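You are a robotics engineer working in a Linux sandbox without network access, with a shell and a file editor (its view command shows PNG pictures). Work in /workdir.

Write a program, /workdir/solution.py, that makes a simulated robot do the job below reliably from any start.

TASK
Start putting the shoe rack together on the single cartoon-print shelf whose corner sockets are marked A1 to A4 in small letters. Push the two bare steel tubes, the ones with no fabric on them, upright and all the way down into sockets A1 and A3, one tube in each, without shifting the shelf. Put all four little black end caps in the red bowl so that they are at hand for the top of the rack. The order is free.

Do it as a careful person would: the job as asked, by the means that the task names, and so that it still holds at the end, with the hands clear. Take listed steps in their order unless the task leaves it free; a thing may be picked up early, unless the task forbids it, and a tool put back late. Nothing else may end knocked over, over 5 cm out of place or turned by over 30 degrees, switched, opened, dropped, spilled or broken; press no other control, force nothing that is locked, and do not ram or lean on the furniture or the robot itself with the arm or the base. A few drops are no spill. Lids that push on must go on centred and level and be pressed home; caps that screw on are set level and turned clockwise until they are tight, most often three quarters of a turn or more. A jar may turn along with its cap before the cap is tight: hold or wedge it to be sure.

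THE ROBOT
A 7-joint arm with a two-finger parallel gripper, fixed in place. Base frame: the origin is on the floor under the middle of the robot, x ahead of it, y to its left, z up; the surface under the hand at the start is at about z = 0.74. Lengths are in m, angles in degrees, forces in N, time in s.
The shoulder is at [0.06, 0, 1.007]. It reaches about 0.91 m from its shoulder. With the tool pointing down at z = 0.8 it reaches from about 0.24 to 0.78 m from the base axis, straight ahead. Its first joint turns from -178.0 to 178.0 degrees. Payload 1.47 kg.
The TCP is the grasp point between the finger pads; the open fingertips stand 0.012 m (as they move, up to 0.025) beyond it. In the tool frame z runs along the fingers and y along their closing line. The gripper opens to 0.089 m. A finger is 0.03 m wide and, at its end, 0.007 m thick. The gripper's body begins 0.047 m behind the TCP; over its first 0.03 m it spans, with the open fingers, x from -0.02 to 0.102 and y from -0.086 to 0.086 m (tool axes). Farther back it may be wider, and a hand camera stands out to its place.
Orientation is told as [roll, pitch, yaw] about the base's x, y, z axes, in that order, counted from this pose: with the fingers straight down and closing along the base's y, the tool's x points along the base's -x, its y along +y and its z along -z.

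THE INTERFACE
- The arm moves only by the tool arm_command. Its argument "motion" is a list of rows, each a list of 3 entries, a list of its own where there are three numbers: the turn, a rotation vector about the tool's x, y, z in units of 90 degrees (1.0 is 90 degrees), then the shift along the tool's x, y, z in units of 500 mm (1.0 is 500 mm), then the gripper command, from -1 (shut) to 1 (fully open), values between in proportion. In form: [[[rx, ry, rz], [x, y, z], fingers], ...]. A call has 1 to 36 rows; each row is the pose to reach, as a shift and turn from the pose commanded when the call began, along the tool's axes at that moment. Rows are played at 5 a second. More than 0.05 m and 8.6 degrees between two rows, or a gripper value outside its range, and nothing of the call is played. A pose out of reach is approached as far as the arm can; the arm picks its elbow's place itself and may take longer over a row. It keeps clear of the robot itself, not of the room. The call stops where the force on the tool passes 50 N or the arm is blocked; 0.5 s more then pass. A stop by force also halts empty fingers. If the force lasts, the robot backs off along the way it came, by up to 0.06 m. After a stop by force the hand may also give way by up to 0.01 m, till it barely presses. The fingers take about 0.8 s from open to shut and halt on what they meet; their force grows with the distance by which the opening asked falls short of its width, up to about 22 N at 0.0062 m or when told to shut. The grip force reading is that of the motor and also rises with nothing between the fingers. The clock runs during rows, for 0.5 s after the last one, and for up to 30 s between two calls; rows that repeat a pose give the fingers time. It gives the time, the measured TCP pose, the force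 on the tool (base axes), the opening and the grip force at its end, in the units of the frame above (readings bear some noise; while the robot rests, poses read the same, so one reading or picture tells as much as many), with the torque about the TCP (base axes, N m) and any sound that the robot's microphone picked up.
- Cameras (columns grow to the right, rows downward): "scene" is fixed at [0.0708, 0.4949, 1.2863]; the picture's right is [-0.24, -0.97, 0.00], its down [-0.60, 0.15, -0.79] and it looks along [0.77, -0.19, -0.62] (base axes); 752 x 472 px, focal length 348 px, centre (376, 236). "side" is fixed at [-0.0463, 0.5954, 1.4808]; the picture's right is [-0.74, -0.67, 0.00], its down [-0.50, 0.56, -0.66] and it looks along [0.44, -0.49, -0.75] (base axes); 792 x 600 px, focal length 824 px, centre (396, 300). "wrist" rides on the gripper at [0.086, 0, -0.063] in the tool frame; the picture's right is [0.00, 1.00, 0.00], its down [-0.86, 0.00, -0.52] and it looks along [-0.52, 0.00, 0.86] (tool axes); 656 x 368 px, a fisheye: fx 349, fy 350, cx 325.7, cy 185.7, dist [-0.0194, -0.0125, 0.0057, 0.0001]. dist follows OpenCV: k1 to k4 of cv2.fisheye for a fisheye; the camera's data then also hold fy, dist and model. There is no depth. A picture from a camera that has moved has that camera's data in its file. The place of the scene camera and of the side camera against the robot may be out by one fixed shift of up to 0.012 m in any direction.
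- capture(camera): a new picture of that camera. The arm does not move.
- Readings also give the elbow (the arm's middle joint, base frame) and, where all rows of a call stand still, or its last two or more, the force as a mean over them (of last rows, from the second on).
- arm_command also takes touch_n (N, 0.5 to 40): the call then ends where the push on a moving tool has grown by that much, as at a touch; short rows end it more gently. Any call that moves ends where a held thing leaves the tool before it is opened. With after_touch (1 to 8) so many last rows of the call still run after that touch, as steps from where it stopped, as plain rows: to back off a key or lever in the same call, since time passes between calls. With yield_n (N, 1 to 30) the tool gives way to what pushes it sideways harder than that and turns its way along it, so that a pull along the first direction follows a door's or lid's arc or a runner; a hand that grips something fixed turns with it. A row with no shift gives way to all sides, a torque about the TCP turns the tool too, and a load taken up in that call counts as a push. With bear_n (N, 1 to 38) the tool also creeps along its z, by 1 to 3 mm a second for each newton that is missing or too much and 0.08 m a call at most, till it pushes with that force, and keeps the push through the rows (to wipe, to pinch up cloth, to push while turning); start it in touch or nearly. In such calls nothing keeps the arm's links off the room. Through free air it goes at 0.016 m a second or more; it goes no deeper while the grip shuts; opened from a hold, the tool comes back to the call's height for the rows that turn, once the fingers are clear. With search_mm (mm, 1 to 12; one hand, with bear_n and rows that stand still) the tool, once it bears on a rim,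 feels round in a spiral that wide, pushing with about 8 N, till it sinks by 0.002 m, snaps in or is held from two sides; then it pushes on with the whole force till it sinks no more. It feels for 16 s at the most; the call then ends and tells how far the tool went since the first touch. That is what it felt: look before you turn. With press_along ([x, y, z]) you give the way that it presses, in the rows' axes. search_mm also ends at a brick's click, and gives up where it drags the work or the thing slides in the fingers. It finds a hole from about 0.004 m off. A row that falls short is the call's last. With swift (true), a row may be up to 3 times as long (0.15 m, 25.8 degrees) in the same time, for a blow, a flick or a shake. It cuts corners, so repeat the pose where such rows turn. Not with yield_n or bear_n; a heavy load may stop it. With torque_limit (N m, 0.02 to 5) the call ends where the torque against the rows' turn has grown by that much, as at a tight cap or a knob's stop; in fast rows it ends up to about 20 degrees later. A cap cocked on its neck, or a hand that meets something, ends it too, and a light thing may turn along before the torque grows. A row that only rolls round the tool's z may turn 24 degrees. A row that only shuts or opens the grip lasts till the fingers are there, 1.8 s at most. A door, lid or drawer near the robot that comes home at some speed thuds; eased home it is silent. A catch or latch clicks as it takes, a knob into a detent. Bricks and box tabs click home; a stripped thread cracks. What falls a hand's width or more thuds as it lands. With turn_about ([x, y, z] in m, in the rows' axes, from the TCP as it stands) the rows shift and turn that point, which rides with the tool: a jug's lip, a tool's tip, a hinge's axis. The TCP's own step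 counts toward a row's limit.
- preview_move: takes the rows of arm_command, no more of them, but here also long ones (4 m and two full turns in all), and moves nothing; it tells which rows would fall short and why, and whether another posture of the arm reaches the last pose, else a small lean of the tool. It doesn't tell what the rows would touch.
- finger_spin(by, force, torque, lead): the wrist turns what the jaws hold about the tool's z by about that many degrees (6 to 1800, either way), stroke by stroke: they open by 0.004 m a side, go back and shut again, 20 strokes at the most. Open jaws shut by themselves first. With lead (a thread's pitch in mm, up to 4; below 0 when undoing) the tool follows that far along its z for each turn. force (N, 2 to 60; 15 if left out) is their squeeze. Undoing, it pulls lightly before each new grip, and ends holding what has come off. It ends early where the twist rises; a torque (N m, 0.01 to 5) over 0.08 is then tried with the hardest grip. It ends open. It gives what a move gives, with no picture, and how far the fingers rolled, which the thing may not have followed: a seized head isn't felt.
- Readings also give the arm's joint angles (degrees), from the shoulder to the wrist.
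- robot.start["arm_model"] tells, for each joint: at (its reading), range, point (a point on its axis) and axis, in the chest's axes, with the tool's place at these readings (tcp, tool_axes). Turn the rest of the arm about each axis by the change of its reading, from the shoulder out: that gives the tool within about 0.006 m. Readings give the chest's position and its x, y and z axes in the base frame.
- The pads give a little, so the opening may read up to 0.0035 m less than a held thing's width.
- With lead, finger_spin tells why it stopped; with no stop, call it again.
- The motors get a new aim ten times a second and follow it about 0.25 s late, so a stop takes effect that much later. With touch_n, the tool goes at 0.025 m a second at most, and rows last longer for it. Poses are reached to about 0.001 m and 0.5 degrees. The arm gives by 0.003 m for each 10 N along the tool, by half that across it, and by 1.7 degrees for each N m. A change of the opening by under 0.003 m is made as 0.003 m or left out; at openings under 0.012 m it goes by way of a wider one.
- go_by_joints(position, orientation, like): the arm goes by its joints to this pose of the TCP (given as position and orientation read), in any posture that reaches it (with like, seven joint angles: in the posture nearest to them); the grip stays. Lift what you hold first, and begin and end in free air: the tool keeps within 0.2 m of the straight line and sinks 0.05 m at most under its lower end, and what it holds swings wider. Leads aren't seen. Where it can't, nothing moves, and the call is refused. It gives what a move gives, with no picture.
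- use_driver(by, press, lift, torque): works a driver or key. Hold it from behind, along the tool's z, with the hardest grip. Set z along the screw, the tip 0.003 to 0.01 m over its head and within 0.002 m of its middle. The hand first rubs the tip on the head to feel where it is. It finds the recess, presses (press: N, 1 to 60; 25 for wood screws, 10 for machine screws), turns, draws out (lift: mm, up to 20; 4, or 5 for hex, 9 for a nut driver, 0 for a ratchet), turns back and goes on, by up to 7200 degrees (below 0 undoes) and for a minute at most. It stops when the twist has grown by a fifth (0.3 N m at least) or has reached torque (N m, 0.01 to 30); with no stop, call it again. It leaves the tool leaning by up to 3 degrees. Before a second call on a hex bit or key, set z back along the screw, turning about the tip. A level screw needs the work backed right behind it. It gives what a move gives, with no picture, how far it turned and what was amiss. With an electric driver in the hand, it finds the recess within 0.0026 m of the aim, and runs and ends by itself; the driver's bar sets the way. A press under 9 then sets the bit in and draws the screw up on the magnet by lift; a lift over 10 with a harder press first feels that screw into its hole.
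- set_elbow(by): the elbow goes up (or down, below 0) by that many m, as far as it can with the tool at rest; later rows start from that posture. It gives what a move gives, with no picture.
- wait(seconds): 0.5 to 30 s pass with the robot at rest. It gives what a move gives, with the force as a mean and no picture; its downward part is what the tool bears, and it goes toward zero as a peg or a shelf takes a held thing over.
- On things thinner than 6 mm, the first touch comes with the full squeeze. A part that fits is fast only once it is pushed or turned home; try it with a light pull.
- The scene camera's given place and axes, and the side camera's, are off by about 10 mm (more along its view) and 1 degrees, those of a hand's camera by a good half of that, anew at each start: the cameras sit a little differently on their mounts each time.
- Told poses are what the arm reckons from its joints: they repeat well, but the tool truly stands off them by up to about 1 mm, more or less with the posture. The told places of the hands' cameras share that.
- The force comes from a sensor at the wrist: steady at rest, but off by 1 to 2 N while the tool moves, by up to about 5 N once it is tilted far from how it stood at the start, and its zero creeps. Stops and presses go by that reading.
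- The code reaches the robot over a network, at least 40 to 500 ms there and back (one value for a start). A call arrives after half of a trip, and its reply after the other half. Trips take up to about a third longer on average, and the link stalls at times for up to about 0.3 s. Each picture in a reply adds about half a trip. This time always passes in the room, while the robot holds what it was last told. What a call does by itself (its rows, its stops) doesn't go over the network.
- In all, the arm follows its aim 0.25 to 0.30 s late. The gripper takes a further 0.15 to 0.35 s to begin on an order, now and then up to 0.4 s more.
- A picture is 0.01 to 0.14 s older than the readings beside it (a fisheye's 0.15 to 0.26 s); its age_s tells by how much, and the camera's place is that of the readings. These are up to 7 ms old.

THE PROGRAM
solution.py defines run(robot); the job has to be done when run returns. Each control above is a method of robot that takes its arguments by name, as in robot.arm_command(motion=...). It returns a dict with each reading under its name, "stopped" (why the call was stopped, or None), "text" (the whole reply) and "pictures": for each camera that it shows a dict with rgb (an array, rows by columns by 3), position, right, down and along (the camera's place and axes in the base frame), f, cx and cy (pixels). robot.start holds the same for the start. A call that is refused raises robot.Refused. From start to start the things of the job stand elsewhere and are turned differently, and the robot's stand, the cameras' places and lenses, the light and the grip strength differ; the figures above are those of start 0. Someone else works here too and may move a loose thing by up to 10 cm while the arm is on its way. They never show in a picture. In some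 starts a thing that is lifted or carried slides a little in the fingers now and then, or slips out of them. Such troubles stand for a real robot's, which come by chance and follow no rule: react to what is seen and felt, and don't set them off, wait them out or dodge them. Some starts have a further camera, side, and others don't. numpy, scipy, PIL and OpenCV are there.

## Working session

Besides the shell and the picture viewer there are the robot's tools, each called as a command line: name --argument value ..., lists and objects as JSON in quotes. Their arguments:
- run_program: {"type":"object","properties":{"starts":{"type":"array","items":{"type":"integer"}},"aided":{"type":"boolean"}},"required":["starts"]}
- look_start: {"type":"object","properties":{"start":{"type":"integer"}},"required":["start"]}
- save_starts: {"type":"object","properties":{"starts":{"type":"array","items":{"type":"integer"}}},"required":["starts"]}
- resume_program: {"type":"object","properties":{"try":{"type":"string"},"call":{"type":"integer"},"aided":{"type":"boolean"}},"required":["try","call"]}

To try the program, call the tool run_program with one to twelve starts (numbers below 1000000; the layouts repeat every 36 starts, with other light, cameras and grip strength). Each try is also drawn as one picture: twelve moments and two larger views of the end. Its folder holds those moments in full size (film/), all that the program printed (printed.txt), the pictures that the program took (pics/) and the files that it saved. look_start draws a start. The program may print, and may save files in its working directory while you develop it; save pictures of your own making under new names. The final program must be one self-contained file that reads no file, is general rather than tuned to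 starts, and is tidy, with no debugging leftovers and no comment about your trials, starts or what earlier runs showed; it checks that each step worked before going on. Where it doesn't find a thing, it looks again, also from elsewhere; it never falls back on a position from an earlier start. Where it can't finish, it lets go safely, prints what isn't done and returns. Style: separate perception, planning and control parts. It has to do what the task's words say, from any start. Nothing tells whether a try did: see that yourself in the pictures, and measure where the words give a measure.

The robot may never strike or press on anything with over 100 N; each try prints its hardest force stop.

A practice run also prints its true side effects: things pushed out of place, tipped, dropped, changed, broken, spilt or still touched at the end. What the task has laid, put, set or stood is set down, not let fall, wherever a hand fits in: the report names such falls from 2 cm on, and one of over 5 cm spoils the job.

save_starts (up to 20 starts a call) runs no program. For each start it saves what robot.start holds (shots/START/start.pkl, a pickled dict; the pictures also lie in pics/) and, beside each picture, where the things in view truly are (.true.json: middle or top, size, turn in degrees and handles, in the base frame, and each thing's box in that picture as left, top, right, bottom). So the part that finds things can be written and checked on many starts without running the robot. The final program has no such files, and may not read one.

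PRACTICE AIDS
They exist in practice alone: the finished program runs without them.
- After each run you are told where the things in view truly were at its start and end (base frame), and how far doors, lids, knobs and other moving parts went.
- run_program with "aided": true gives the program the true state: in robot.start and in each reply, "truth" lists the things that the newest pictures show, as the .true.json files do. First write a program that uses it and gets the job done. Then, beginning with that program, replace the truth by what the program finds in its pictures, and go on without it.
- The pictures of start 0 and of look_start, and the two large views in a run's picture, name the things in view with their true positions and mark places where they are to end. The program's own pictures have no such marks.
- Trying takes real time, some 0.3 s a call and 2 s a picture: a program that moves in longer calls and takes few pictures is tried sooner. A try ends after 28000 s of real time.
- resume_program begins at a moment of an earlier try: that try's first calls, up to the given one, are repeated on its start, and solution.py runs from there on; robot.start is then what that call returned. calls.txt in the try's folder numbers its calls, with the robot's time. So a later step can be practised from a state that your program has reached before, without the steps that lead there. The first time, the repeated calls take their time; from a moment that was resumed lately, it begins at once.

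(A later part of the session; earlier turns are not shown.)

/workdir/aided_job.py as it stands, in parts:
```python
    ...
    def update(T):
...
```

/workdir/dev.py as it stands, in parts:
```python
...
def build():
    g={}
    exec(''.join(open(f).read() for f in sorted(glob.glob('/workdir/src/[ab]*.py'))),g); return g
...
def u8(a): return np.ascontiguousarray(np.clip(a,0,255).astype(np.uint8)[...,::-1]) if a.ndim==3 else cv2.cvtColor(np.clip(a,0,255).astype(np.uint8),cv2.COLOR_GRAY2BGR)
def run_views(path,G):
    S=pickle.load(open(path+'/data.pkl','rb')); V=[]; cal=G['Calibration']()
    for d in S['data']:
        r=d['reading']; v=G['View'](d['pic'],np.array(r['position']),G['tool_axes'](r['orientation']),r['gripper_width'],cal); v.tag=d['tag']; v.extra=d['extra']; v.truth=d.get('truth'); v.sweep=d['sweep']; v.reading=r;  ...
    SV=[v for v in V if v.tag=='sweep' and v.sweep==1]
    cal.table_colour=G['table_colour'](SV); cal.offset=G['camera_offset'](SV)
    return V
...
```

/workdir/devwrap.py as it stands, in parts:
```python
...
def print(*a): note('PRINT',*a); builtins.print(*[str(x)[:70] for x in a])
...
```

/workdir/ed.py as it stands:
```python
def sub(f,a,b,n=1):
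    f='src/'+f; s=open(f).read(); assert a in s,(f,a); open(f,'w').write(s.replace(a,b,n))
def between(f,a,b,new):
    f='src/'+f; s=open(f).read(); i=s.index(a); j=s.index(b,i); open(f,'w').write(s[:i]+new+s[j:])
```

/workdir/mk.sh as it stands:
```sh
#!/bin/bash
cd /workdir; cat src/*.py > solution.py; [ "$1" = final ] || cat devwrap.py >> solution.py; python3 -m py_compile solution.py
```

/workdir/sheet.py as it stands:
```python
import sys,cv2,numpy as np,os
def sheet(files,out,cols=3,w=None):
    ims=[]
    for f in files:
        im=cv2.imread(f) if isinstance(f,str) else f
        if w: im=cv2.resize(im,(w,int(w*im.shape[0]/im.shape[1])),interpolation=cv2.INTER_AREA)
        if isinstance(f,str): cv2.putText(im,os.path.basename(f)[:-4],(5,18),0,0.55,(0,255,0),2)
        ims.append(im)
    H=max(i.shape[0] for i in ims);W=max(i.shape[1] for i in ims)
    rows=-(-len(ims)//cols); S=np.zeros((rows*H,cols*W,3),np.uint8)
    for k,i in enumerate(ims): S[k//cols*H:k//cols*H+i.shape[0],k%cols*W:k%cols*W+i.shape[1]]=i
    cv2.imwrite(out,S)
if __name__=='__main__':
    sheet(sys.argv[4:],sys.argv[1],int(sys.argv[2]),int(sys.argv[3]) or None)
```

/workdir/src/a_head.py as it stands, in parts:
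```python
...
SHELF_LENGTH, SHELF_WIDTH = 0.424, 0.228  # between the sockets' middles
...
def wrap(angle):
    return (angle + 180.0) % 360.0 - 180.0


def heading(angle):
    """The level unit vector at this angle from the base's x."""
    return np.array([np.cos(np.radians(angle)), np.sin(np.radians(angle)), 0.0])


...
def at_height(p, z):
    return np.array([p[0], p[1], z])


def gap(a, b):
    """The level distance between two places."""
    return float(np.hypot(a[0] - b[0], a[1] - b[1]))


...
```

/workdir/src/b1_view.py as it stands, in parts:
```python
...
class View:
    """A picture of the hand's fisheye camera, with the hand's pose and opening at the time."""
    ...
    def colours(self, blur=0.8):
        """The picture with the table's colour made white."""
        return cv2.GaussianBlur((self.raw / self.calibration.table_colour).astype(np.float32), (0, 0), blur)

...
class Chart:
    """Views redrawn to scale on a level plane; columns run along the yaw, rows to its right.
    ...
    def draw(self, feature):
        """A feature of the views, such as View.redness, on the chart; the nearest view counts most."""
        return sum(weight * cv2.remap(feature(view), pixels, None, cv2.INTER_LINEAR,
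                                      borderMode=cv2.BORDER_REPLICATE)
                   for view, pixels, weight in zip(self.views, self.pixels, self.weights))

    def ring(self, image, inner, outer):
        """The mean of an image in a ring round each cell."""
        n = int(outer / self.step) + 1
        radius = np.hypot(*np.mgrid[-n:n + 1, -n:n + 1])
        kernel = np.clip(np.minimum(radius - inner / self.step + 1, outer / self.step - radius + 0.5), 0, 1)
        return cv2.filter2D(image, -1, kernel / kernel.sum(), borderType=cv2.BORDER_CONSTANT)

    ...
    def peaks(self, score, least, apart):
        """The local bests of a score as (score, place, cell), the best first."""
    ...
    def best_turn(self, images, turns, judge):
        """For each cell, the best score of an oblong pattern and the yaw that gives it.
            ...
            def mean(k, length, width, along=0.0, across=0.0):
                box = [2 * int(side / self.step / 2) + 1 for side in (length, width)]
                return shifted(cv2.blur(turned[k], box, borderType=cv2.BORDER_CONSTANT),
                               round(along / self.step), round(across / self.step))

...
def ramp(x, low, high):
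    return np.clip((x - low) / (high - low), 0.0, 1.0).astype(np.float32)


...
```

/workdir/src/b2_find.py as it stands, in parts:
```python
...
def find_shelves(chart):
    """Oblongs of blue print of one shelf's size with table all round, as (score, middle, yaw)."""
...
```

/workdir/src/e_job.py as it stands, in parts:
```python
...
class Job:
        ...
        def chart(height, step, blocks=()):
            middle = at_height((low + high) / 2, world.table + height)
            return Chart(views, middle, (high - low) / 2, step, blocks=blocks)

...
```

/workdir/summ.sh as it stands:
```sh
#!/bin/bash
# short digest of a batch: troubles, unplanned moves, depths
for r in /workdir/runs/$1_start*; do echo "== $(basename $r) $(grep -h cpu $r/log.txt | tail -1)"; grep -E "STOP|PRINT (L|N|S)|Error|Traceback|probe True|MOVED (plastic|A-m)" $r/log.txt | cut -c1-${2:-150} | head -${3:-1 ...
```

```bash
cd /workdir; python3 - <<'E'
from ed import *
between('b3_close.py',"    red = chart.draw(lambda view","    score = chart.ring(dark",'''    red, green = (chart.draw(lambda view: view.colours()[..., k]) for k in (0, 1))
    dark = chart.seen * ramp(green / (red + 0.01), 0.4, 0.58) * (1 - ramp(green, 0.5, 0.7))
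''')
E
python3 t_bowl.py runs/013_* runs/023_* | cut -c1-14,50-; sed -n '/204 v21/,/v33/p' runs/023_start2/log.txt | cut -c1-170 | head -12;  sed -n '/v72. caps/,/v75/p' runs/023_start2/log.txt | cut -c1-170 | head -12; ./mk.sh
```

```text
013_start1 tru[]
013_start13 tr []
013_start3 tru]
013_start5 tru]
023_start2 tru[]
023_start4 tru[]
023_start6 tru[]
023_start7 tru[]
023_start8 tru]
023_start9 tru[]
[204 v21] MOVED end cap [420.  66. 746.] call 121 go_by_joints [402.9  52.2 835.3]
[204 v21] STOP call 121 go_by_joints the held thing left the tool; the commanded pose is now the  [402.9  52.2 835.3] [0.5, -0.3, 0.2] 0.0000 
[205 v21] PRINT Looking again, as the move was stopped: the held thing left the tool; the commanded pose is now the measured one.
[254 v29] camera_offset [-1.4  0.3 -5.5]
[264 v30] locate_bowl [-1.5  0.   0. ] err [-1.2 -2.6]
[264 v30] caps_in_bowl 3 [-15.4  12.6  13.3 -15.4  33.6 -22.4]
[264 v30] likeliest 1 [(0.96, [238, 370]), (0.83, [416, 66]), (0.29, [204, 202])]
[264 v30] likeliest 2 [(0.76, [350, 418]), (0.68, [244, 224]), (0.46, [502, 618]), (0.4, [500, 398])]
[287 v31] locate_cap [-3.  2.  0.] err [-1.7  0.4]
[291 v32] locate_cap [0. 0. 0.] err [-1.7  0.4]
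[296 v32] touch 1.5000 True from 0.7857 to 0.7643 F [-0.7, -0.2, 0.4] w 0.0340
[311 v33] locate_bowl [0. 3. 0.] err [-1.2  0.4]
[683 v72] caps_in_bowl 3 [-16.1 -14.7 -15.4  12.6  14.  -16.1]
[683 v72] likeliest 1 [(0.78, [417, 67]), (0.33, [523, -425]), (0.32, [311, 631])]
[683 v72] likeliest 0 [(0.41, [501, 81]), (0.41, [501, 223])]
[705 v73] locate_cap [1. 2. 0.] err [-2.4  2.8]
[708 v74] locate_cap [0. 1. 0.] err [-2.4  3.8]
[714 v74] touch 1.5000 True from 0.7852 to 0.7644 F [0.4, 0.8, 0.8] w 0.0337
[726 v75] locate_bowl [1.5 3.  0. ] err [0.1 1.3]
```

run_program --starts '[10,11,12,14,15,16,17,37]' --aided true

```text
start 10: the program ran to its end; ended at 495 s after 292 calls; force stops 0; side effects: none; picture: runs/024_start10/film.png
truly, at the start (base frame, m): short steel tube middle [0.29, 0.165, 0.745], turned -87.0 degrees; socket marked A1 top [0.62, 0.034, 0.76], turned 5.0 degrees; short steel tube middle [0.405, 0.158, 0.745], turned -31.0 degrees; socket marked A3 top [0.583, 0.456, 0.76], turned 5.0 degrees; end cap middle [0.444, 0.284, 0.748], turned 64.0 degrees; plastic bowl middle [0.398, -0.064, 0.764], turned -67.0 degrees; end cap middle [0.296, 0.333, 0.748], turned -119.0 degrees; end cap middle [0.383, 0.411, 0.748], turned 142.0 degrees; end cap middle [0.308, 0.409, 0.748], turned -154.0 degrees
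truly, at the end (base frame, m): short steel tube middle [0.622, 0.035, 0.842], turned 4.0 degrees; socket marked A1 top [0.62, 0.035, 0.76], turned 5.0 degrees; short steel tube middle [0.585, 0.456, 0.842], turned -112.0 degrees; socket marked A3 top [0.585, 0.456, 0.76], turned 5.0 degrees; end cap middle [0.413, -0.077, 0.752], turned 14.0 degrees; plastic bowl middle [0.398, -0.064, 0.764], turned -67.0 degrees; end cap middle [0.384, -0.05, 0.752], turned -179.0 degrees; end cap middle [0.384, -0.077, 0.752], turned 82.0 degrees; end cap middle [0.413, -0.048, 0.752], turned 136.0 degrees; A-marked shoe rack shelf middle [0.717, 0.255, 0.759], turned 5.0 degrees
Done: the tubes stand in A1 and A3 and the caps are in the bowl.

start 11: the program ran to its end; ended at 527 s after 313 calls; force stops 0; side effects: none; picture: runs/024_start11/film.png
truly, at the start (base frame, m): short steel tube middle [0.394, 0.269, 0.745], turned -171.0 degrees; socket marked A1 top [0.62, 0.084, 0.76], turned 5.0 degrees; short steel tube middle [0.289, 0.314, 0.745], turned -94.0 degrees; socket marked A3 top [0.583, 0.506, 0.76], turned 5.0 degrees; end cap middle [0.409, 0.367, 0.748], turned 27.0 degrees; plastic bowl middle [0.442, 0.048, 0.764], turned 92.0 degrees; end cap middle [0.355, 0.383, 0.748], turned 127.0 degrees; end cap middle [0.398, 0.435, 0.748], turned -62.0 degrees; end cap middle [0.3, 0.538, 0.748], turned -122.0 degrees
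truly, at the end (base frame, m): short steel tube middle [0.619, 0.085, 0.842], turned -167.0 degrees; socket marked A1 top [0.618, 0.085, 0.76], turned 5.0 degrees; short steel tube middle [0.581, 0.507, 0.842], turned -106.0 degrees; socket marked A3 top [0.581, 0.507, 0.76], turned 5.0 degrees; end cap middle [0.453, 0.034, 0.752], turned -14.0 degrees; plastic bowl middle [0.442, 0.048, 0.764], turned 92.0 degrees; end cap middle [0.427, 0.033, 0.75], turned 171.0 degrees; end cap middle [0.425, 0.061, 0.752], turned -112.0 degrees; end cap middle [0.454, 0.06, 0.752], turned 179.0 degrees; A-marked shoe rack shelf middle [0.713, 0.306, 0.759], turned 5.0 degrees; B-marked shoe rack shelf middle [0.886, -0.065, 0.835], turned -82.0 degrees; C-marked shoe rack shelf middle [0.884, -0.05, 0.797], turned -82.0 degrees; D-marked shoe rack shelf middle [0.886, -0.065, 0.759], turned -82.0 degrees
Looking again, as the move was stopped: the held thing left the tool; 
Done: the tubes stand in A1 and A3 and the caps are in the bowl.

start 12: the program ran to its end; ended at 454 s after 308 calls; force stops 0; side effects: none; picture: runs/024_start12/film.png
truly, at the start (base frame, m): short steel tube middle [0.371, 0.177, 0.745], turned -131.0 degrees; socket marked A1 top [0.57, -0.016, 0.76], turned 5.0 degrees; short steel tube middle [0.465, 0.301, 0.745], turned 99.0 degrees; socket marked A3 top [0.533, 0.406, 0.76], turned 5.0 degrees; end cap middle [0.367, 0.296, 0.748], turned 170.0 degrees; plastic bowl middle [0.411, 0.015, 0.764], turned -89.0 degrees; end cap middle [0.242, 0.287, 0.748], turned 137.0 degrees; end cap middle [0.338, 0.488, 0.748], turned 152.0 degrees; end cap middle [0.298, 0.348, 0.748], turned 156.0 degrees
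truly, at the end (base frame, m): short steel tube middle [0.57, -0.014, 0.842], turned -175.0 degrees; socket marked A1 top [0.57, -0.014, 0.76], turned 5.0 degrees; short steel tube middle [0.534, 0.408, 0.842], turned 48.0 degrees; socket marked A3 top [0.534, 0.408, 0.76], turned 5.0 degrees; end cap middle [0.426, 0.004, 0.752], turned 101.0 degrees; plastic bowl middle [0.411, 0.015, 0.764], turned -89.0 degrees; end cap middle [0.395, 0.03, 0.752], turned 77.0 degrees; end cap middle [0.397, 0.0, 0.752], turned 104.0 degrees; end cap middle [0.424, 0.03, 0.752], turned 106.0 degrees; A-marked shoe rack shelf middle [0.665, 0.206, 0.759], turned 5.0 degrees; C-marked shoe rack shelf middle [0.834, -0.15, 0.797], turned -82.0 degrees; B-marked shoe rack shelf middle [0.836, -0.165, 0.835], turned -82.0 degrees; D-marked shoe rack shelf middle [0.836, -0.165, 0.759], turned -82.0 degrees
Looking again, as the move was stopped: the held thing left the tool; 
Done: the tubes stand in A1 and A3 and the caps are in the bowl.

start 14: the program ran to its end; ended at 400 s after 276 calls; force stops 0; side effects: none; picture: runs/024_start14/film.png
truly, at the start (base frame, m): short steel tube middle [0.504, 0.179, 0.745], turned 174.0 degrees; socket marked A1 top [0.67, 0.034, 0.76], turned 5.0 degrees; short steel tube middle [0.328, 0.328, 0.745], turned -83.0 degrees; socket marked A3 top [0.633, 0.456, 0.76], turned 5.0 degrees; end cap middle [0.442, 0.304, 0.748], turned -60.0 degrees; plastic bowl middle [0.506, -0.029, 0.764], turned 171.0 degrees; end cap middle [0.375, 0.364, 0.748], turned 23.0 degrees; end cap middle [0.454, 0.406, 0.748], turned 120.0 degrees; end cap middle [0.333, 0.474, 0.748], turned -143.0 degrees
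truly, at the end (base frame, m): short steel tube middle [0.671, 0.035, 0.842], turned -171.0 degrees; socket marked A1 top [0.671, 0.035, 0.76], turned 5.0 degrees; short steel tube middle [0.634, 0.457, 0.842], turned -135.0 degrees; socket marked A3 top [0.633, 0.456, 0.76], turned 5.0 degrees; end cap middle [0.518, -0.039, 0.752], turned -80.0 degrees; plastic bowl middle [0.506, -0.029, 0.764], turned 171.0 degrees; end cap middle [0.49, -0.013, 0.752], turned -37.0 degrees; end cap middle [0.519, -0.014, 0.752], turned 70.0 degrees; end cap middle [0.491, -0.042, 0.752], turned 157.0 degrees; B-marked shoe rack shelf middle [0.936, -0.115, 0.835], turned -82.0 degrees; C-marked shoe rack shelf middle [0.934, -0.1, 0.797], turned -82.0 degrees; D-marked shoe rack shelf middle [0.936, -0.115, 0.759], turned -82.0 degrees; empty fabric panel middle [0.75, -0.408, 0.744], its own corners [[0.645, -0.32, 0.74], [0.616, -0.43, 0.741], [0.855, -0.49, 0.74], [0.884, -0.381, 0.74]], 100% lying open; A-marked shoe rack shelf middle [0.766, 0.256, 0.759], turned 5.0 degrees
Done: the tubes stand in A1 and A3 and the caps are in the bowl.

start 15: the program ran to its end; ended at 403 s after 277 calls; force stops 0; side effects: none; picture: runs/024_start15/film.png
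truly, at the start (base frame, m): short steel tube middle [0.436, 0.145, 0.745], turned 5.0 degrees; socket marked A1 top [0.62, 0.034, 0.76], turned 5.0 degrees; short steel tube middle [0.366, 0.206, 0.745], turned -170.0 degrees; socket marked A3 top [0.583, 0.456, 0.76], turned 5.0 degrees; end cap middle [0.419, 0.374, 0.748], turned 108.0 degrees; plastic bowl middle [0.379, 0.025, 0.764], turned 81.0 degrees; end cap middle [0.271, 0.328, 0.748], turned -157.0 degrees; end cap middle [0.388, 0.508, 0.748], turned -85.0 degrees; end cap middle [0.311, 0.451, 0.748], turned 127.0 degrees
truly, at the end (base frame, m): short steel tube middle [0.619, 0.036, 0.842], turned -166.0 degrees; socket marked A1 top [0.618, 0.035, 0.76], turned 5.0 degrees; short steel tube middle [0.58, 0.457, 0.842], turned 100.0 degrees; socket marked A3 top [0.58, 0.457, 0.76], turned 5.0 degrees; end cap middle [0.369, 0.012, 0.752], turned 68.0 degrees; plastic bowl middle [0.379, 0.025, 0.764], turned 81.0 degrees; end cap middle [0.395, 0.011, 0.752], turned 123.0 degrees; end cap middle [0.365, 0.038, 0.752], turned -135.0 degrees; end cap middle [0.394, 0.037, 0.752], turned 67.0 degrees; A-marked shoe rack shelf middle [0.712, 0.256, 0.759], turned 5.0 degrees
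Done: the tubes stand in A1 and A3 and the caps are in the bowl.

start 16: the program ran to its end; ended at 531 s after 353 calls; force stops 0; side effects: none; picture: runs/024_start16/film.png
truly, at the start (base frame, m): short steel tube middle [0.567, 0.32, 0.745], turned -63.0 degrees; socket marked A1 top [0.67, 0.034, 0.76], turned 5.0 degrees; short steel tube middle [0.433, 0.224, 0.745], turned -158.0 degrees; socket marked A3 top [0.633, 0.456, 0.76], turned 5.0 degrees; end cap middle [0.502, 0.379, 0.748], turned 137.0 degrees; plastic bowl middle [0.512, -0.015, 0.764], turned 30.0 degrees; end cap middle [0.482, 0.284, 0.748], turned 172.0 degrees; end cap middle [0.597, 0.463, 0.748], turned -87.0 degrees; end cap middle [0.463, 0.482, 0.748], turned -104.0 degrees
truly, at the end (base frame, m): short steel tube middle [0.668, 0.037, 0.842], turned -107.0 degrees; socket marked A1 top [0.667, 0.036, 0.76], turned 5.0 degrees; short steel tube middle [0.632, 0.458, 0.842], turned -128.0 degrees; socket marked A3 top [0.632, 0.458, 0.76], turned 5.0 degrees; end cap middle [0.496, 0.001, 0.752], turned 67.0 degrees; plastic bowl middle [0.512, -0.015, 0.764], turned 30.0 degrees; end cap middle [0.526, -0.029, 0.752], turned 152.0 degrees; end cap middle [0.522, 0.001, 0.752], turned -147.0 degrees; end cap middle [0.497, -0.027, 0.752], turned -154.0 degrees; A-marked shoe rack shelf middle [0.763, 0.257, 0.759], turned 5.0 degrees; C-marked shoe rack shelf middle [0.934, -0.1, 0.797], turned -82.0 degrees; B-marked shoe rack shelf middle [0.936, -0.115, 0.835], turned -82.0 degrees; D-marked shoe rack shelf middle [0.936, -0.115, 0.759], turned -82.0 degrees
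Looking again, as the move was stopped: stopped in row 5: the held thi
Looking again, as the cap has moved.
Done: the tubes stand in A1 and A3 and the caps are in the bowl.

start 17: the program ran to its end; ended at 774 s after 490 calls; force stops 0; side effects: none; picture: runs/024_start17/film.png
truly, at the start (base frame, m): short steel tube middle [0.385, 0.064, 0.745], turned 50.0 degrees; socket marked A1 top [0.67, 0.034, 0.76], turned 5.0 degrees; short steel tube middle [0.396, 0.213, 0.745], turned 23.0 degrees; socket marked A3 top [0.633, 0.456, 0.76], turned 5.0 degrees; end cap middle [0.445, 0.281, 0.748], turned 179.0 degrees; plastic bowl middle [0.469, -0.104, 0.764], turned 157.0 degrees; end cap middle [0.405, 0.301, 0.748], turned 118.0 degrees; end cap middle [0.451, 0.339, 0.748], turned -166.0 degrees; end cap middle [0.356, 0.408, 0.748], turned 109.0 degrees
truly, at the end (base frame, m): short steel tube middle [0.67, 0.038, 0.842], turned 3.0 degrees; socket marked A1 top [0.669, 0.038, 0.76], turned 5.0 degrees; short steel tube middle [0.633, 0.459, 0.842], turned 35.0 degrees; socket marked A3 top [0.633, 0.459, 0.76], turned 5.0 degrees; end cap middle [0.483, -0.117, 0.752], turned 149.0 degrees; plastic bowl middle [0.469, -0.104, 0.764], turned 157.0 degrees; end cap middle [0.485, -0.09, 0.752], turned 49.0 degrees; end cap middle [0.454, -0.118, 0.752], turned 134.0 degrees; end cap middle [0.456, -0.09, 0.752], turned 39.0 degrees; empty fabric panel middle [0.75, -0.408, 0.744], its own corners [[0.645, -0.32, 0.74], [0.616, -0.43, 0.741], [0.855, -0.49, 0.74], [0.884, -0.381, 0.74]], 100% lying open; B-marked shoe rack shelf middle [0.936, -0.115, 0.835], turned -82.0 degrees; C-marked shoe rack shelf middle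 [0.934, -0.1, 0.797], turned -82.0 degrees
Looking again, as the fingers shut to 0.0000 m.
Looking again, as the fingers shut to 0.0000 m.
Looking again, as the tube did not meet the side bar.
Done: the tubes stand in A1 and A3 and the caps are in the bowl.

start 37: the program ran to its end; ended at 633 s after 380 calls; force stops 0; side effects: shelf was pushed out of place; picture: runs/024_start37/film.png
truly, at the start (base frame, m): short steel tube middle [0.375, 0.34, 0.745], turned 55.0 degrees; socket marked A1 top [0.626, 0.392, 0.76], turned 50.0 degrees; short steel tube middle [0.346, 0.174, 0.745], turned 133.0 degrees; socket marked A3 top [0.302, 0.664, 0.76], turned 50.0 degrees; end cap middle [0.261, 0.471, 0.748], turned 133.0 degrees; plastic bowl middle [0.63, 0.195, 0.764], turned -180.0 degrees; end cap middle [0.234, 0.36, 0.748], turned -106.0 degrees; end cap middle [0.315, 0.569, 0.748], turned 113.0 degrees; end cap middle [0.216, 0.488, 0.748], turned -48.0 degrees
truly, at the end (base frame, m): short steel tube middle [0.627, 0.392, 0.842], turned 19.0 degrees; socket marked A1 top [0.626, 0.392, 0.76], turned 50.0 degrees; short steel tube middle [0.301, 0.663, 0.842], turned 119.0 degrees; socket marked A3 top [0.301, 0.663, 0.76], turned 50.0 degrees; end cap middle [0.62, 0.199, 0.752], turned 82.0 degrees; plastic bowl middle [0.633, 0.183, 0.764], turned -180.0 degrees; end cap middle [0.649, 0.203, 0.75], turned -53.0 degrees; end cap middle [0.649, 0.17, 0.752], turned 63.0 degrees; end cap middle [0.62, 0.169, 0.752], turned -107.0 degrees; C-marked shoe rack shelf middle [0.908, 0.484, 0.797], turned -37.0 degrees; D-marked shoe rack shelf middle [0.92, 0.475, 0.759], turned -37.0 degrees; B-marked shoe rack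 shelf middle [0.943, 0.48, 0.814], turned -35.0 degrees; empty fabric panel middle [0.996, 0.136, 0.744], its own corners [[0.859, 0.124, 0.74], [0.917, 0.026, 0.741], [1.128, 0.153, 0.74], [1.07, 0.25, 0.74]], 100% lying open; A-marked shoe rack shelf middle [0.537, 0.615, 0.759], turned 50.0 degrees
Looking again, as the move was stopped: the held thing left the tool; 
Looking again, as there is no room for the fingers at the tube.
Done: the tubes stand in A1 and A3 and the caps are in the bowl.
```

```bash
cd /workdir; ./summ.sh 024
```

```text
== 024_start10 [494 v45] cpu 31.1309
[357 v36] MOVED A-marked  [717. 254. 759.] call 215 arm_command [563.3 456.1 862.7]
-0.0014 -0.0015 -0.0005 -0.0010 
== 024_start11 [526 v51] cpu 38.2756
[143 v15] STOP call 86 go_by_joints the held thing left the tool; the commanded pose is now the  [408.7 256.  834. ] [0.1, -0.1, 0.4] 0.0000 
[145 v15] PRINT Looking again, as the move was stopped: the held thing left the tool; the commanded pose is now the measured one.
[499 v50] MOVED A-marked  [713. 306. 759.] call 299 arm_command [598.   97.2 856.7]
-0.0017 -0.0019 -0.0011 -0.0010 
== 024_start12 [454 v50] cpu 35.3194
[202 v22] STOP call 136 go_by_joints the held thing left the tool; the commanded pose is now the  [416.1 287.7 833.5] [0.0, 0.5, 0.4] 0.0000 
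[203 v22] PRINT Looking again, as the move was stopped: the held thing left the tool; the commanded pose is now the measured one.
0.0005 -0.0002 0.0004 -0.0002 
== 024_start14 [400 v42] cpu 26.3515
-0.0003 -0.0012 -0.0006 -0.0025 
== 024_start15 [403 v43] cpu 28.0848
[298 v34] MOVED A-marked  [713. 255. 759.] call 206 arm_command [556.9 454.6 856.6]
-0.0015 -0.0014 -0.0012 -0.0011 
== 024_start16 [531 v59] cpu 49.7668
[113 v14] STOP call 80 arm_command stopped in row 5: the held thing left the tool; the commande [499.3 379.  812.3] [-0.2, -0.3, -0.3] 0.0000 
[115 v14] PRINT Looking again, as the move was stopped: stopped in row 5: the held thing left the tool; the commanded pose is now the measured one.
[179 v23] PRINT Looking again, as the cap has moved.
[502 v58] MOVED A-marked  [763. 257. 759.] call 338 arm_command [646.  50. 858.]
-0.0021 -0.0022 0.0013 -0.0007 
== 024_start17 [774 v84] cpu 73.0714
[132 v15] PRINT Looking again, as the fingers shut to 0.0000 m.
[450 v46] PRINT Looking again, as the fingers shut to 0.0000 m.
[580 v64] MOVED A-marked  [765. 257. 759.] call 371 arm_command [646.8  50.5 837.2]
[596 v67] MOVED A-marked  [765. 259. 759.] call 383 arm_command [679.2  53.5 832. ]
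[602 v67] PRINT Looking again, as the tube did not meet the side bar.
-0.0018 -0.0025 -0.0005 -0.0011 
== 024_start37 [632 v66] cpu 59.3107
[117 v14] STOP call 71 go_by_joints the held thing left the tool; the commanded pose is now the  [550.7 228.4 833.2] [0.1, 0.4, -0.4] 0.0000 
[118 v14] PRINT Looking again, as the move was stopped: the held thing left the tool; the commanded pose is now the measured one.
[195 v23] MOVED plastic b [633. 183. 764.] call 115 arm_command [638.5 151.8 833.1]
[433 v48] MOVED A-marked  [535. 616. 759.] call 265 arm_command [277.9 652.8 857.2]
[461 v48] PRINT Looking again, as there is no room for the fingers at the tube.
-0.0019 -0.0025 -0.0019 -0.0022 
```

```bash
cd /workdir; cat > _a.py <<'E'
from dev import *
G=build(); V=run_views('runs/024_start37',G); last=None
for i,v in enumerate(V):
    b=[t['centre'] for t in v.truth if 'B-marked' in t['name']]
    if b and b[0]!=last: print(i,v.tag,b[0],v.reading['time_s'],v.hand_p*1e3,v.reading['orientation']); last=b[0]
for i in range(14,26): print(i,V[i].tag,V[i].reading['time_s'],V[i].hand_p*1e3,V[i].reading['orientation'],V[i].reading['joint angles'])
E
python3 _a.py; sed -n '/v14. STOP/,/v26/p' runs/024_start37/log.txt | cut -c1-200
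```

```text
7 read_corner [0.92, 0.475, 0.835] 52.4 [697.4 250.  849.7] [0.0, 19.8, -160.1]
8 read_corner [0.943, 0.48, 0.814] 57.8 [708.3 306.5 839.5] [0.0, 20.1, 140.0]
14 pick_cap 104.3 [233.3 360.4 794.4] [0.1, 0.0, -30.2] [52.8, 5.4, 11.3, 143.5, -2.0, 31.1, -84.0]
15 sweep 127.7 [ 457.1  219.1 1051.5] [0.1, 20.1, -53.5] [13.0, -1.4, 5.9, 105.6, 19.5, 82.4, -111.2]
16 sweep 131.0 [ 512.2   39.1 1051.5] [0.1, 20.0, -77.4] [1.1, -1.3, -5.9, 105.4, 19.1, 82.5, -111.0]
17 sweep 135.0 [ 489.1 -147.2 1051.5] [0.0, 20.1, -101.7] [-10.8, -1.4, -17.7, 105.5, 18.9, 82.3, -110.5]
18 sweep 140.8 [ 391.2 -309.4 1051.6] [0.0, 20.1, -125.5] [-22.8, -1.5, -29.7, 105.5, 18.6, 82.3, -110.5]
19 sweep 150.1 [ 333.6  360.6 1051.3] [-0.1, 20.0, -29.8] [24.2, -1.5, 18.6, 105.6, 19.6, 82.7, -111.3]
20 sweep 155.9 [ 163.1  441.9 1051.3] [-0.1, 20.0, -5.7] [36.0, -1.4, 30.7, 105.3, 19.9, 82.8, -111.5]
21 sweep 160.7 [ -25.3  445.9 1050.8] [-0.1, 20.2, 18.1] [75.9, -1.3, 14.9, 105.4, 19.7, 82.6, -111.1]
22 inspect_bowl 170.4 [659.5 144.6 899.3] [-0.1, 20.1, -60.1] [3.4, 38.9, 5.1, 73.6, 15.8, 76.0, -117.3]
23 centre_over_bowl 189.4 [630.4 194.9 832.5] [0.1, -0.1, -89.8] [18.7, 33.6, 0.3, 93.2, -0.3, 53.2, -71.1]
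24 centre_over_bowl 199.8 [633.3 182.7 833.2] [0.1, -0.1, -89.8] [16.7, 33.3, 1.2, 93.5, -0.9, 53.2, -71.9]
25 pick_cap 205.7 [577.7 263.3 829.9] [0.1, 0.0, -50.1] [27.3, 29.8, -0.4, 99.8, 0.2, 50.3, -103.0]
[117 v14] STOP call 71 go_by_joints the held thing left the tool; the commanded pose is now the  [550.7 228.4 833.2] [0.1, 0.4, -0.4] 0.0000 
[118 v14] PRINT Looking again, as the move was stopped: the held thing left the tool; the commanded pose is now the measured one.
[161 v21] camera_offset [-2.4  3.3 -3. ]
[170 v22] locate_bowl [0. 0. 0.] err [0.3 0. ]
[170 v22] caps_in_bowl 0 
[170 v22] likeliest 4 [(0.98, [215, 489]), (0.96, [261, 473]), (0.92, [313, 571]), (0.68, [577, 263]), (0.34, [125, 747]), (0.31, [203, 301])]
[170 v22] likeliest 2 [(0.57, [377, 341]), (0.54, [813, 217]), (0.52, [351, 181]), (0.5, [783, 239])]
[189 v23] locate_bowl [0. 3. 0.] err [0.3 3. ]
[195 v23] touch 4.0000 False from 0.7929 to 0.7928 F [0.0, 0.1, -0.1] w 0.0000
[195 v23] MOVED plastic b [633. 183. 764.] call 115 arm_command [638.5 151.8 833.1]
[200 v24] locate_bowl [0. 3. 0.] err [-0.1  3.3]
[206 v25] locate_cap [-2. -1.  0.] err [ 0.3 -2. ]
[209 v26] locate_cap [ 2. -3.  0.] err [ 2.3 -5. ]
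```

View /workdir/runs/024_start37/film.png

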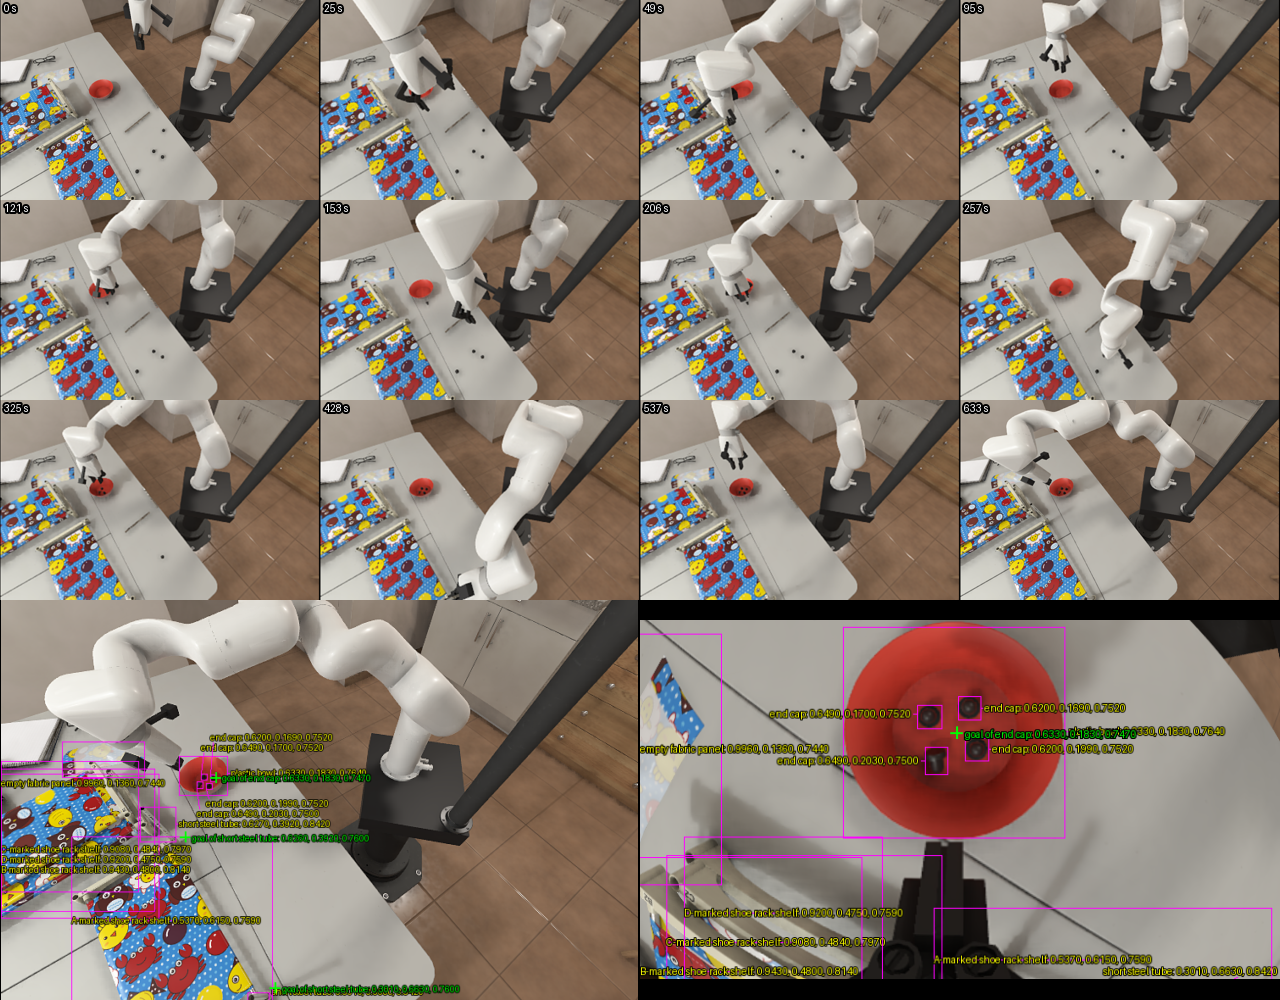

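```bash
cd /workdir; head -14 runs/024_start37/log.txt | cut -c1-160; cat > _a.py <<'E'
from dev import *
G={}; exec(''.join(open(f).read() for f in sorted(glob.glob('/workdir/src/[abc]*.py'))),G); globals().update(G)
for path in sorted(glob.glob('runs/02[34]_*'))+sorted(glob.glob('runs/013_*')):
    V=run_views(path,G); views=[v for v in V if v.tag=='sweep' and v.sweep==1]
    T=list({(t['name'],tuple(t.get('centre',t.get('top')))):t for v in views for t in v.truth}.values())
    a=[t for t in T if 'A1' in t['name']][0]; mid=np.array(a['top'])+.212*heading(a['yaw']+90)+.114*heading(a['yaw'])
    ground = np.array([view.eye for view in views]); low, high = ground.min(0)[:2] - 0.38, ground.max(0)[:2] + 0.38
    H=Chart(views,at_height((low+high)/2,.772),(high-low)/2,.005); sh=find_shelves(H)
    print(path[5:],[(round(c,2),round(gap(p,mid)*1e3),int(wrap(2*(y-a['yaw']-90))/2)) for c,p,y in sh[:3]],sum(v.tag=='read_corner' for v in V))
    if '37' in path: cv2.imwrite('view/a.png',cv2.resize(np.hstack([u8(np.dstack([H.draw(lambda v:v.colours()[...,k]) for k in range(3)])*200),u8(H.draw(View.tint)*255)]),None,fx=2,fy=2))
E
python3 _a.py
```

```text
[37 v6] camera_offset [-2.2  3.4 -3. ]
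[52 v7] locate_socket 0.1232 [11.1 30.9  0. ] err [138.4 -92.8]
[58 v8] locate_socket 0.1239 [ 6.  34.2  0. ] err [133.3 -89.5]
[62 v9] locate_socket 0.0967 [ 9.3 33.3  0. ] err [136.6 -90.4]
[66 v10] locate_socket 0.9068 [  2.1 -11.7   0. ] err [0.3 1.3]
[66 v10] read_mark A1
[71 v11] locate_socket 0.9117 [11.7 -1.8  0. ] err [-0.2  0.2]
[71 v11] read_mark A3
[79 v12] locate_bowl [ 0.  -1.5  0. ] err [0.3 0.8]
[79 v12] caps_in_bowl 0 
[79 v12] likeliest 4 [(0.98, [214, 491]), (0.97, [260, 473]), (0.91, [234, 365]), (0.9, [314, 571]), (0.3, [196, 311]), (0.3, [108, 395])]
[79 v12] likeliest 2 [(0.7, [376, 343]), (0.5, [352, 185]), (0.42, [540, 383]), (0.4, [248, 671])]
[101 v13] locate_cap [-2. -5.  0.] err [-1.7  0.3]
[104 v14] locate_cap [0. 1. 0.] err [-1.7  1.3]
023_start2 [(0.62, 8, 1), (0.41, 422, 5), (0.19, 450, -57)] 2
023_start4 [(0.57, 11, 1), (0.37, 410, 19), (0.18, 479, -9)] 2
023_start6 [(0.55, 12, 1), (0.38, 431, -85), (0.19, 464, -79)] 2
023_start7 [(0.5, 12, 1), (0.46, 417, -5), (0.19, 437, -5)] 2
023_start8 [(0.56, 8, 1), (0.39, 413, 67), (0.21, 476, 77)] 2
023_start9 [(0.59, 6, 1), (0.39, 408, 41), (0.16, 481, 77)] 2
024_start10 [(0.56, 7, 1), (0.42, 417, 49), (0.16, 433, -5)] 2
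024_start11 [(0.58, 10, 1), (0.33, 416, 65), (0.22, 461, -69)] 2
024_start12 [(0.6, 8, 1), (0.37, 419, 9), (0.17, 452, -57)] 2
024_start14 [(0.55, 10, 1), (0.43, 418, -5), (0.17, 479, -9)] 2
024_start15 [(0.53, 8, 1), (0.41, 411, 47), (0.16, 444, -17)] 2
024_start16 [(0.49, 10, 1), (0.48, 415, -5), (0.16, 477, 77)] 2
024_start17 [(0.46, 15, 1), (0.41, 417, -3), (0.16, 482, 75)] 2
024_start37 [(0.35, 357, -50), (0.35, 14, 2)] 5
013_start1 [(0.35, 9, 2), (0.32, 346, -50)] 2
013_start13 [(0.51, 7, 1), (0.38, 411, -5), (0.15, 436, -5)] 2
013_start3 [(0.57, 8, 1), (0.34, 381, -87), (0.18, 481, 77)] 2
013_start5 [(0.36, 9, 2), (0.21, 337, -56)] 2
```

View /workdir/view/a.png

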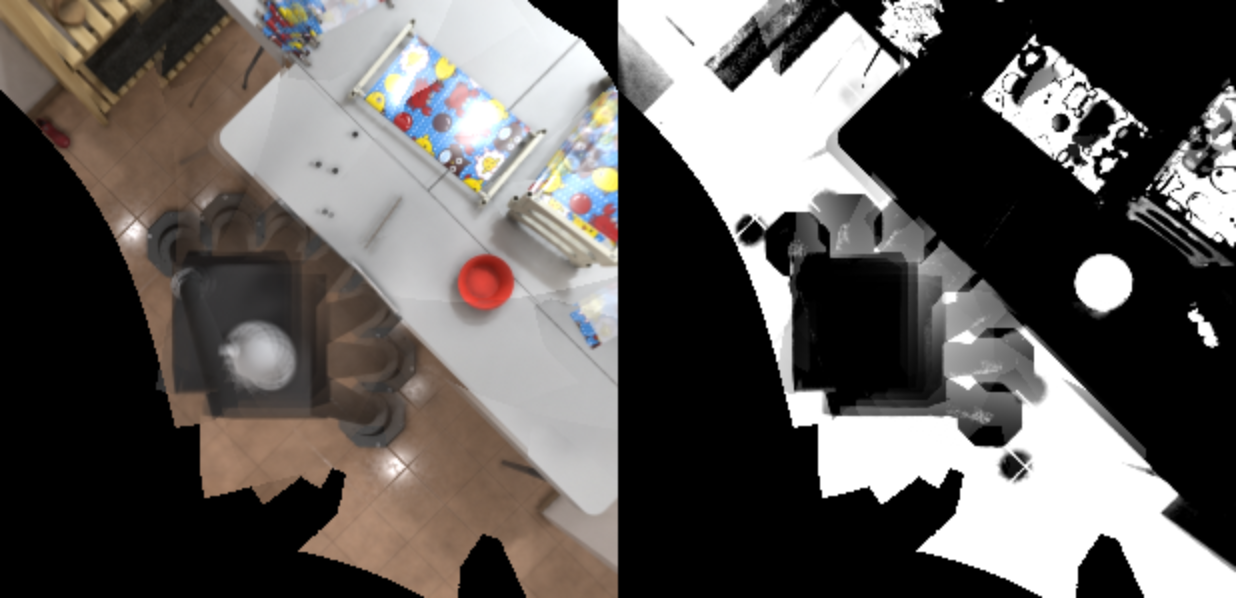

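```bash
cd /workdir; cat > t_shelf.py <<'E'
from dev import *
import sys
G={}; exec(''.join(open(f).read() for f in sorted(glob.glob('/workdir/src/[abc]*.py'))),G); globals().update(G)
def variant(chart):
    length, width = SHELF_LENGTH - 0.06, SHELF_WIDTH - 0.03
    def judge(mean):
        beside = [mean(1, length, 0.03, 0.0, k * (width / 2 + 0.017)) for k in (-1, 1)]
        beside += [mean(1, 0.03, width, k * (length / 2 + 0.017)) for k in (-1, 1)]
        return (mean(0, length, width) + np.min(beside, 0) + np.mean(beside, 0) - 2) * ramp(mean(2, length, width), 0, 0.1)
    tint=chart.draw(View.tint)
    score, yaws = chart.best_turn([np.maximum(tint,chart.draw(View.roughness)), chart.seen-tint, chart.draw(View.blueness)], range(0, 180, 2), judge)
    return [(s, place, yaws[cell]) for s, place, cell in chart.peaks(score, 0.05, 0.1)]
for path in sys.argv[2:]:
    V=run_views(path,G); out=[]
    for k in (1,2,3):
        views=[v for v in V if v.tag=='sweep' and v.sweep==k]
        if not views: continue
        T=list({(t['name'],tuple(t.get('centre',t.get('top')))):t for v in views for t in v.truth}.values())
        a=[t for t in T if 'A1' in t['name']][0]; mid=np.array(a['top'])+.212*heading(a['yaw']+90)+.114*heading(a['yaw'])
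        ground = np.array([view.eye for view in views]); low, high = ground.min(0)[:2] - 0.45, ground.max(0)[:2] + 0.45
        H=Chart(views,at_height((low+high)/2,.772),(high-low)/2,.005); sh=(variant if sys.argv[1]=='v' else find_shelves)(H)
        out.append([(round(c,2),round(gap(p,mid)*1e3),int(wrap(2*(y-a['yaw']-90))/2)) for c,p,y in sh[:2]])
    print(path[5:],*out)
E
python3 t_shelf.py v runs/02[34]_* runs/013_* runs/019_*
```

```text
023_start2 [(0.7, 4, 1), (0.36, 413, 9)] [(0.62, 2, -1), (0.3, 425, 3)] [(0.68, 4, 1), (0.3, 411, 17)]
023_start4 [(0.62, 8, -5), (0.33, 405, 33)]
023_start6 [(0.62, 10, -5), (0.29, 392, 31)] [(0.54, 12, -1), (0.15, 176, -49)]
023_start7 [(0.56, 5, 1), (0.31, 395, 29)]
023_start8 [(0.67, 3, -1), (0.27, 405, -5)] [(0.6, 6, -1), (0.18, 700, 45)]
023_start9 [(0.68, 4, 3), (0.21, 420, 59)]
024_start10 [(0.64, 3, 3), (0.25, 380, 19)]
024_start11 [(0.65, 10, 1), (0.29, 461, -61)] [(0.56, 11, 3), (0.11, 332, 21)]
024_start12 [(0.66, 6, -1), (0.28, 394, 7)] [(0.57, 6, -3), (0.3, 442, -5)]
024_start14 [(0.65, 5, -1), (0.28, 416, -9)]
024_start15 [(0.59, 3, 1), (0.26, 380, 19)]
024_start16 [(0.57, 10, 3), (0.29, 402, 33)] [(0.6, 22, 1), (0.12, 140, -49)] [(0.59, 8, -1), (0.27, 425, -11)]
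024_start17 [(0.53, 10, 1), (0.2, 705, 51)] [(0.58, 40, 3), (0.17, 407, -77)] [(0.56, 5, 3), (0.24, 406, 33)]
024_start37 [(0.44, 7, 0), (0.12, 513, 28)] [(0.47, 40, 2), (0.14, 516, -6)] [(0.48, 3, 2), (0.14, 389, 32)]
013_start1 [(0.45, 9, 2), (0.11, 527, -6)] [(0.5, 10, 2), (0.34, 144, -90)]
013_start13 [(0.62, 7, 1), (0.17, 402, -5)] [(0.53, 12, 1), (0.19, 364, -25)]
013_start3 [(0.64, 8, 1), (0.21, 401, 15)] [(0.56, 6, 1), (0.3, 431, -67)] [(0.66, 3, 1), (0.29, 428, 63)]
013_start5 [(0.46, 9, 0), (0.17, 390, 42)]
019_start38 [(0.65, 2, 1), (0.2, 403, 15)] [(0.58, 8, 1), (0.23, 398, 31)]
019_start41 [(0.47, 12, 2), (0.15, 388, 40)] [(0.59, 6, 0), (0.06, 269, -84)]
```

```bash
cd /workdir; python3 - <<'E'
s=open('t_shelf.py').read()
i=s.index('        beside = [');j=s.index('    tint=chart')
s=s[:i]+'''        beside = [mean(1, length, 0.03, 0.0, k * (width / 2 + 0.015)) for k in (-1, 1)]
        beside += [mean(1, 0.04, width, k * (length / 2 + 0.02)) for k in (-1, 1)]
        return (mean(0, length, width) + np.mean(beside, 0) * 2 - 2) * ramp(np.min(beside, 0), 0.4, 0.8) * ramp(mean(2, length, width), 0, 0.1)
'''+s[j:]
s=s.replace("np.maximum(tint,chart.draw(View.roughness))","(tint+np.maximum(tint,chart.draw(View.roughness)))/2")
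open('t_shelf.py','w').write(s)
E
python3 t_shelf.py v runs/02[34]_* runs/013_* runs/019_*
```

```text
023_start2 [(0.68, 4, 1), (0.42, 433, 7)] [(0.59, 4, 1), (0.28, 446, -63)] [(0.65, 3, 1), (0.35, 417, 17)]
023_start4 [(0.61, 11, -1), (0.37, 409, 35)]
023_start6 [(0.59, 12, -1), (0.3, 402, 33)] [(0.54, 12, -1), (0.14, 399, -5)]
023_start7 [(0.53, 10, -1), (0.3, 400, 29)]
023_start8 [(0.61, 3, -1), (0.24, 413, 33)] [(0.56, 6, 3), (0.13, 156, -79)]
023_start9 [(0.65, 6, 1), (0.21, 441, -5)]
024_start10 [(0.6, 7, 1), (0.24, 433, -5)]
024_start11 [(0.65, 10, 1), (0.29, 457, -61)] [(0.55, 13, 1), (0.09, 404, 29)]
024_start12 [(0.65, 6, -1), (0.32, 399, 7)] [(0.55, 8, -1), (0.27, 438, -5)]
024_start14 [(0.61, 10, 3), (0.25, 416, -5)]
024_start15 [(0.59, 8, 1), (0.23, 405, 31)]
024_start16 [(0.55, 10, -1), (0.28, 407, 33)] [(0.56, 17, 1), (0.12, 126, 85)] [(0.57, 11, 1), (0.25, 430, -11)]
024_start17 [(0.5, 15, 3), (0.18, 395, 43)] [(0.54, 40, 3), (0.16, 407, -77)] [(0.53, 10, 1), (0.25, 434, -15)]
024_start37 [(0.4, 14, 0), (0.1, 504, 32)] [(0.43, 26, 0), (0.11, 519, -6)] [(0.45, 10, 2), (0.13, 390, -34)]
013_start1 [(0.42, 9, 2), (0.1, 525, -6)] [(0.47, 14, 2), (0.33, 141, -90)]
013_start13 [(0.58, 7, 1), (0.24, 120, -87)] [(0.53, 15, 1), (0.17, 438, -71)]
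013_start3 [(0.6, 8, 1), (0.24, 416, 13)] [(0.54, 12, -1), (0.28, 431, -67)] [(0.61, 3, 1), (0.28, 508, -15)]
013_start5 [(0.44, 9, 2), (0.13, 394, 42)]
019_start38 [(0.62, 7, 1), (0.23, 419, 11)] [(0.56, 12, 1), (0.22, 426, -69)]
019_start41 [(0.44, 12, 2), (0.11, 399, 40)] [(0.53, 11, 2)]
```

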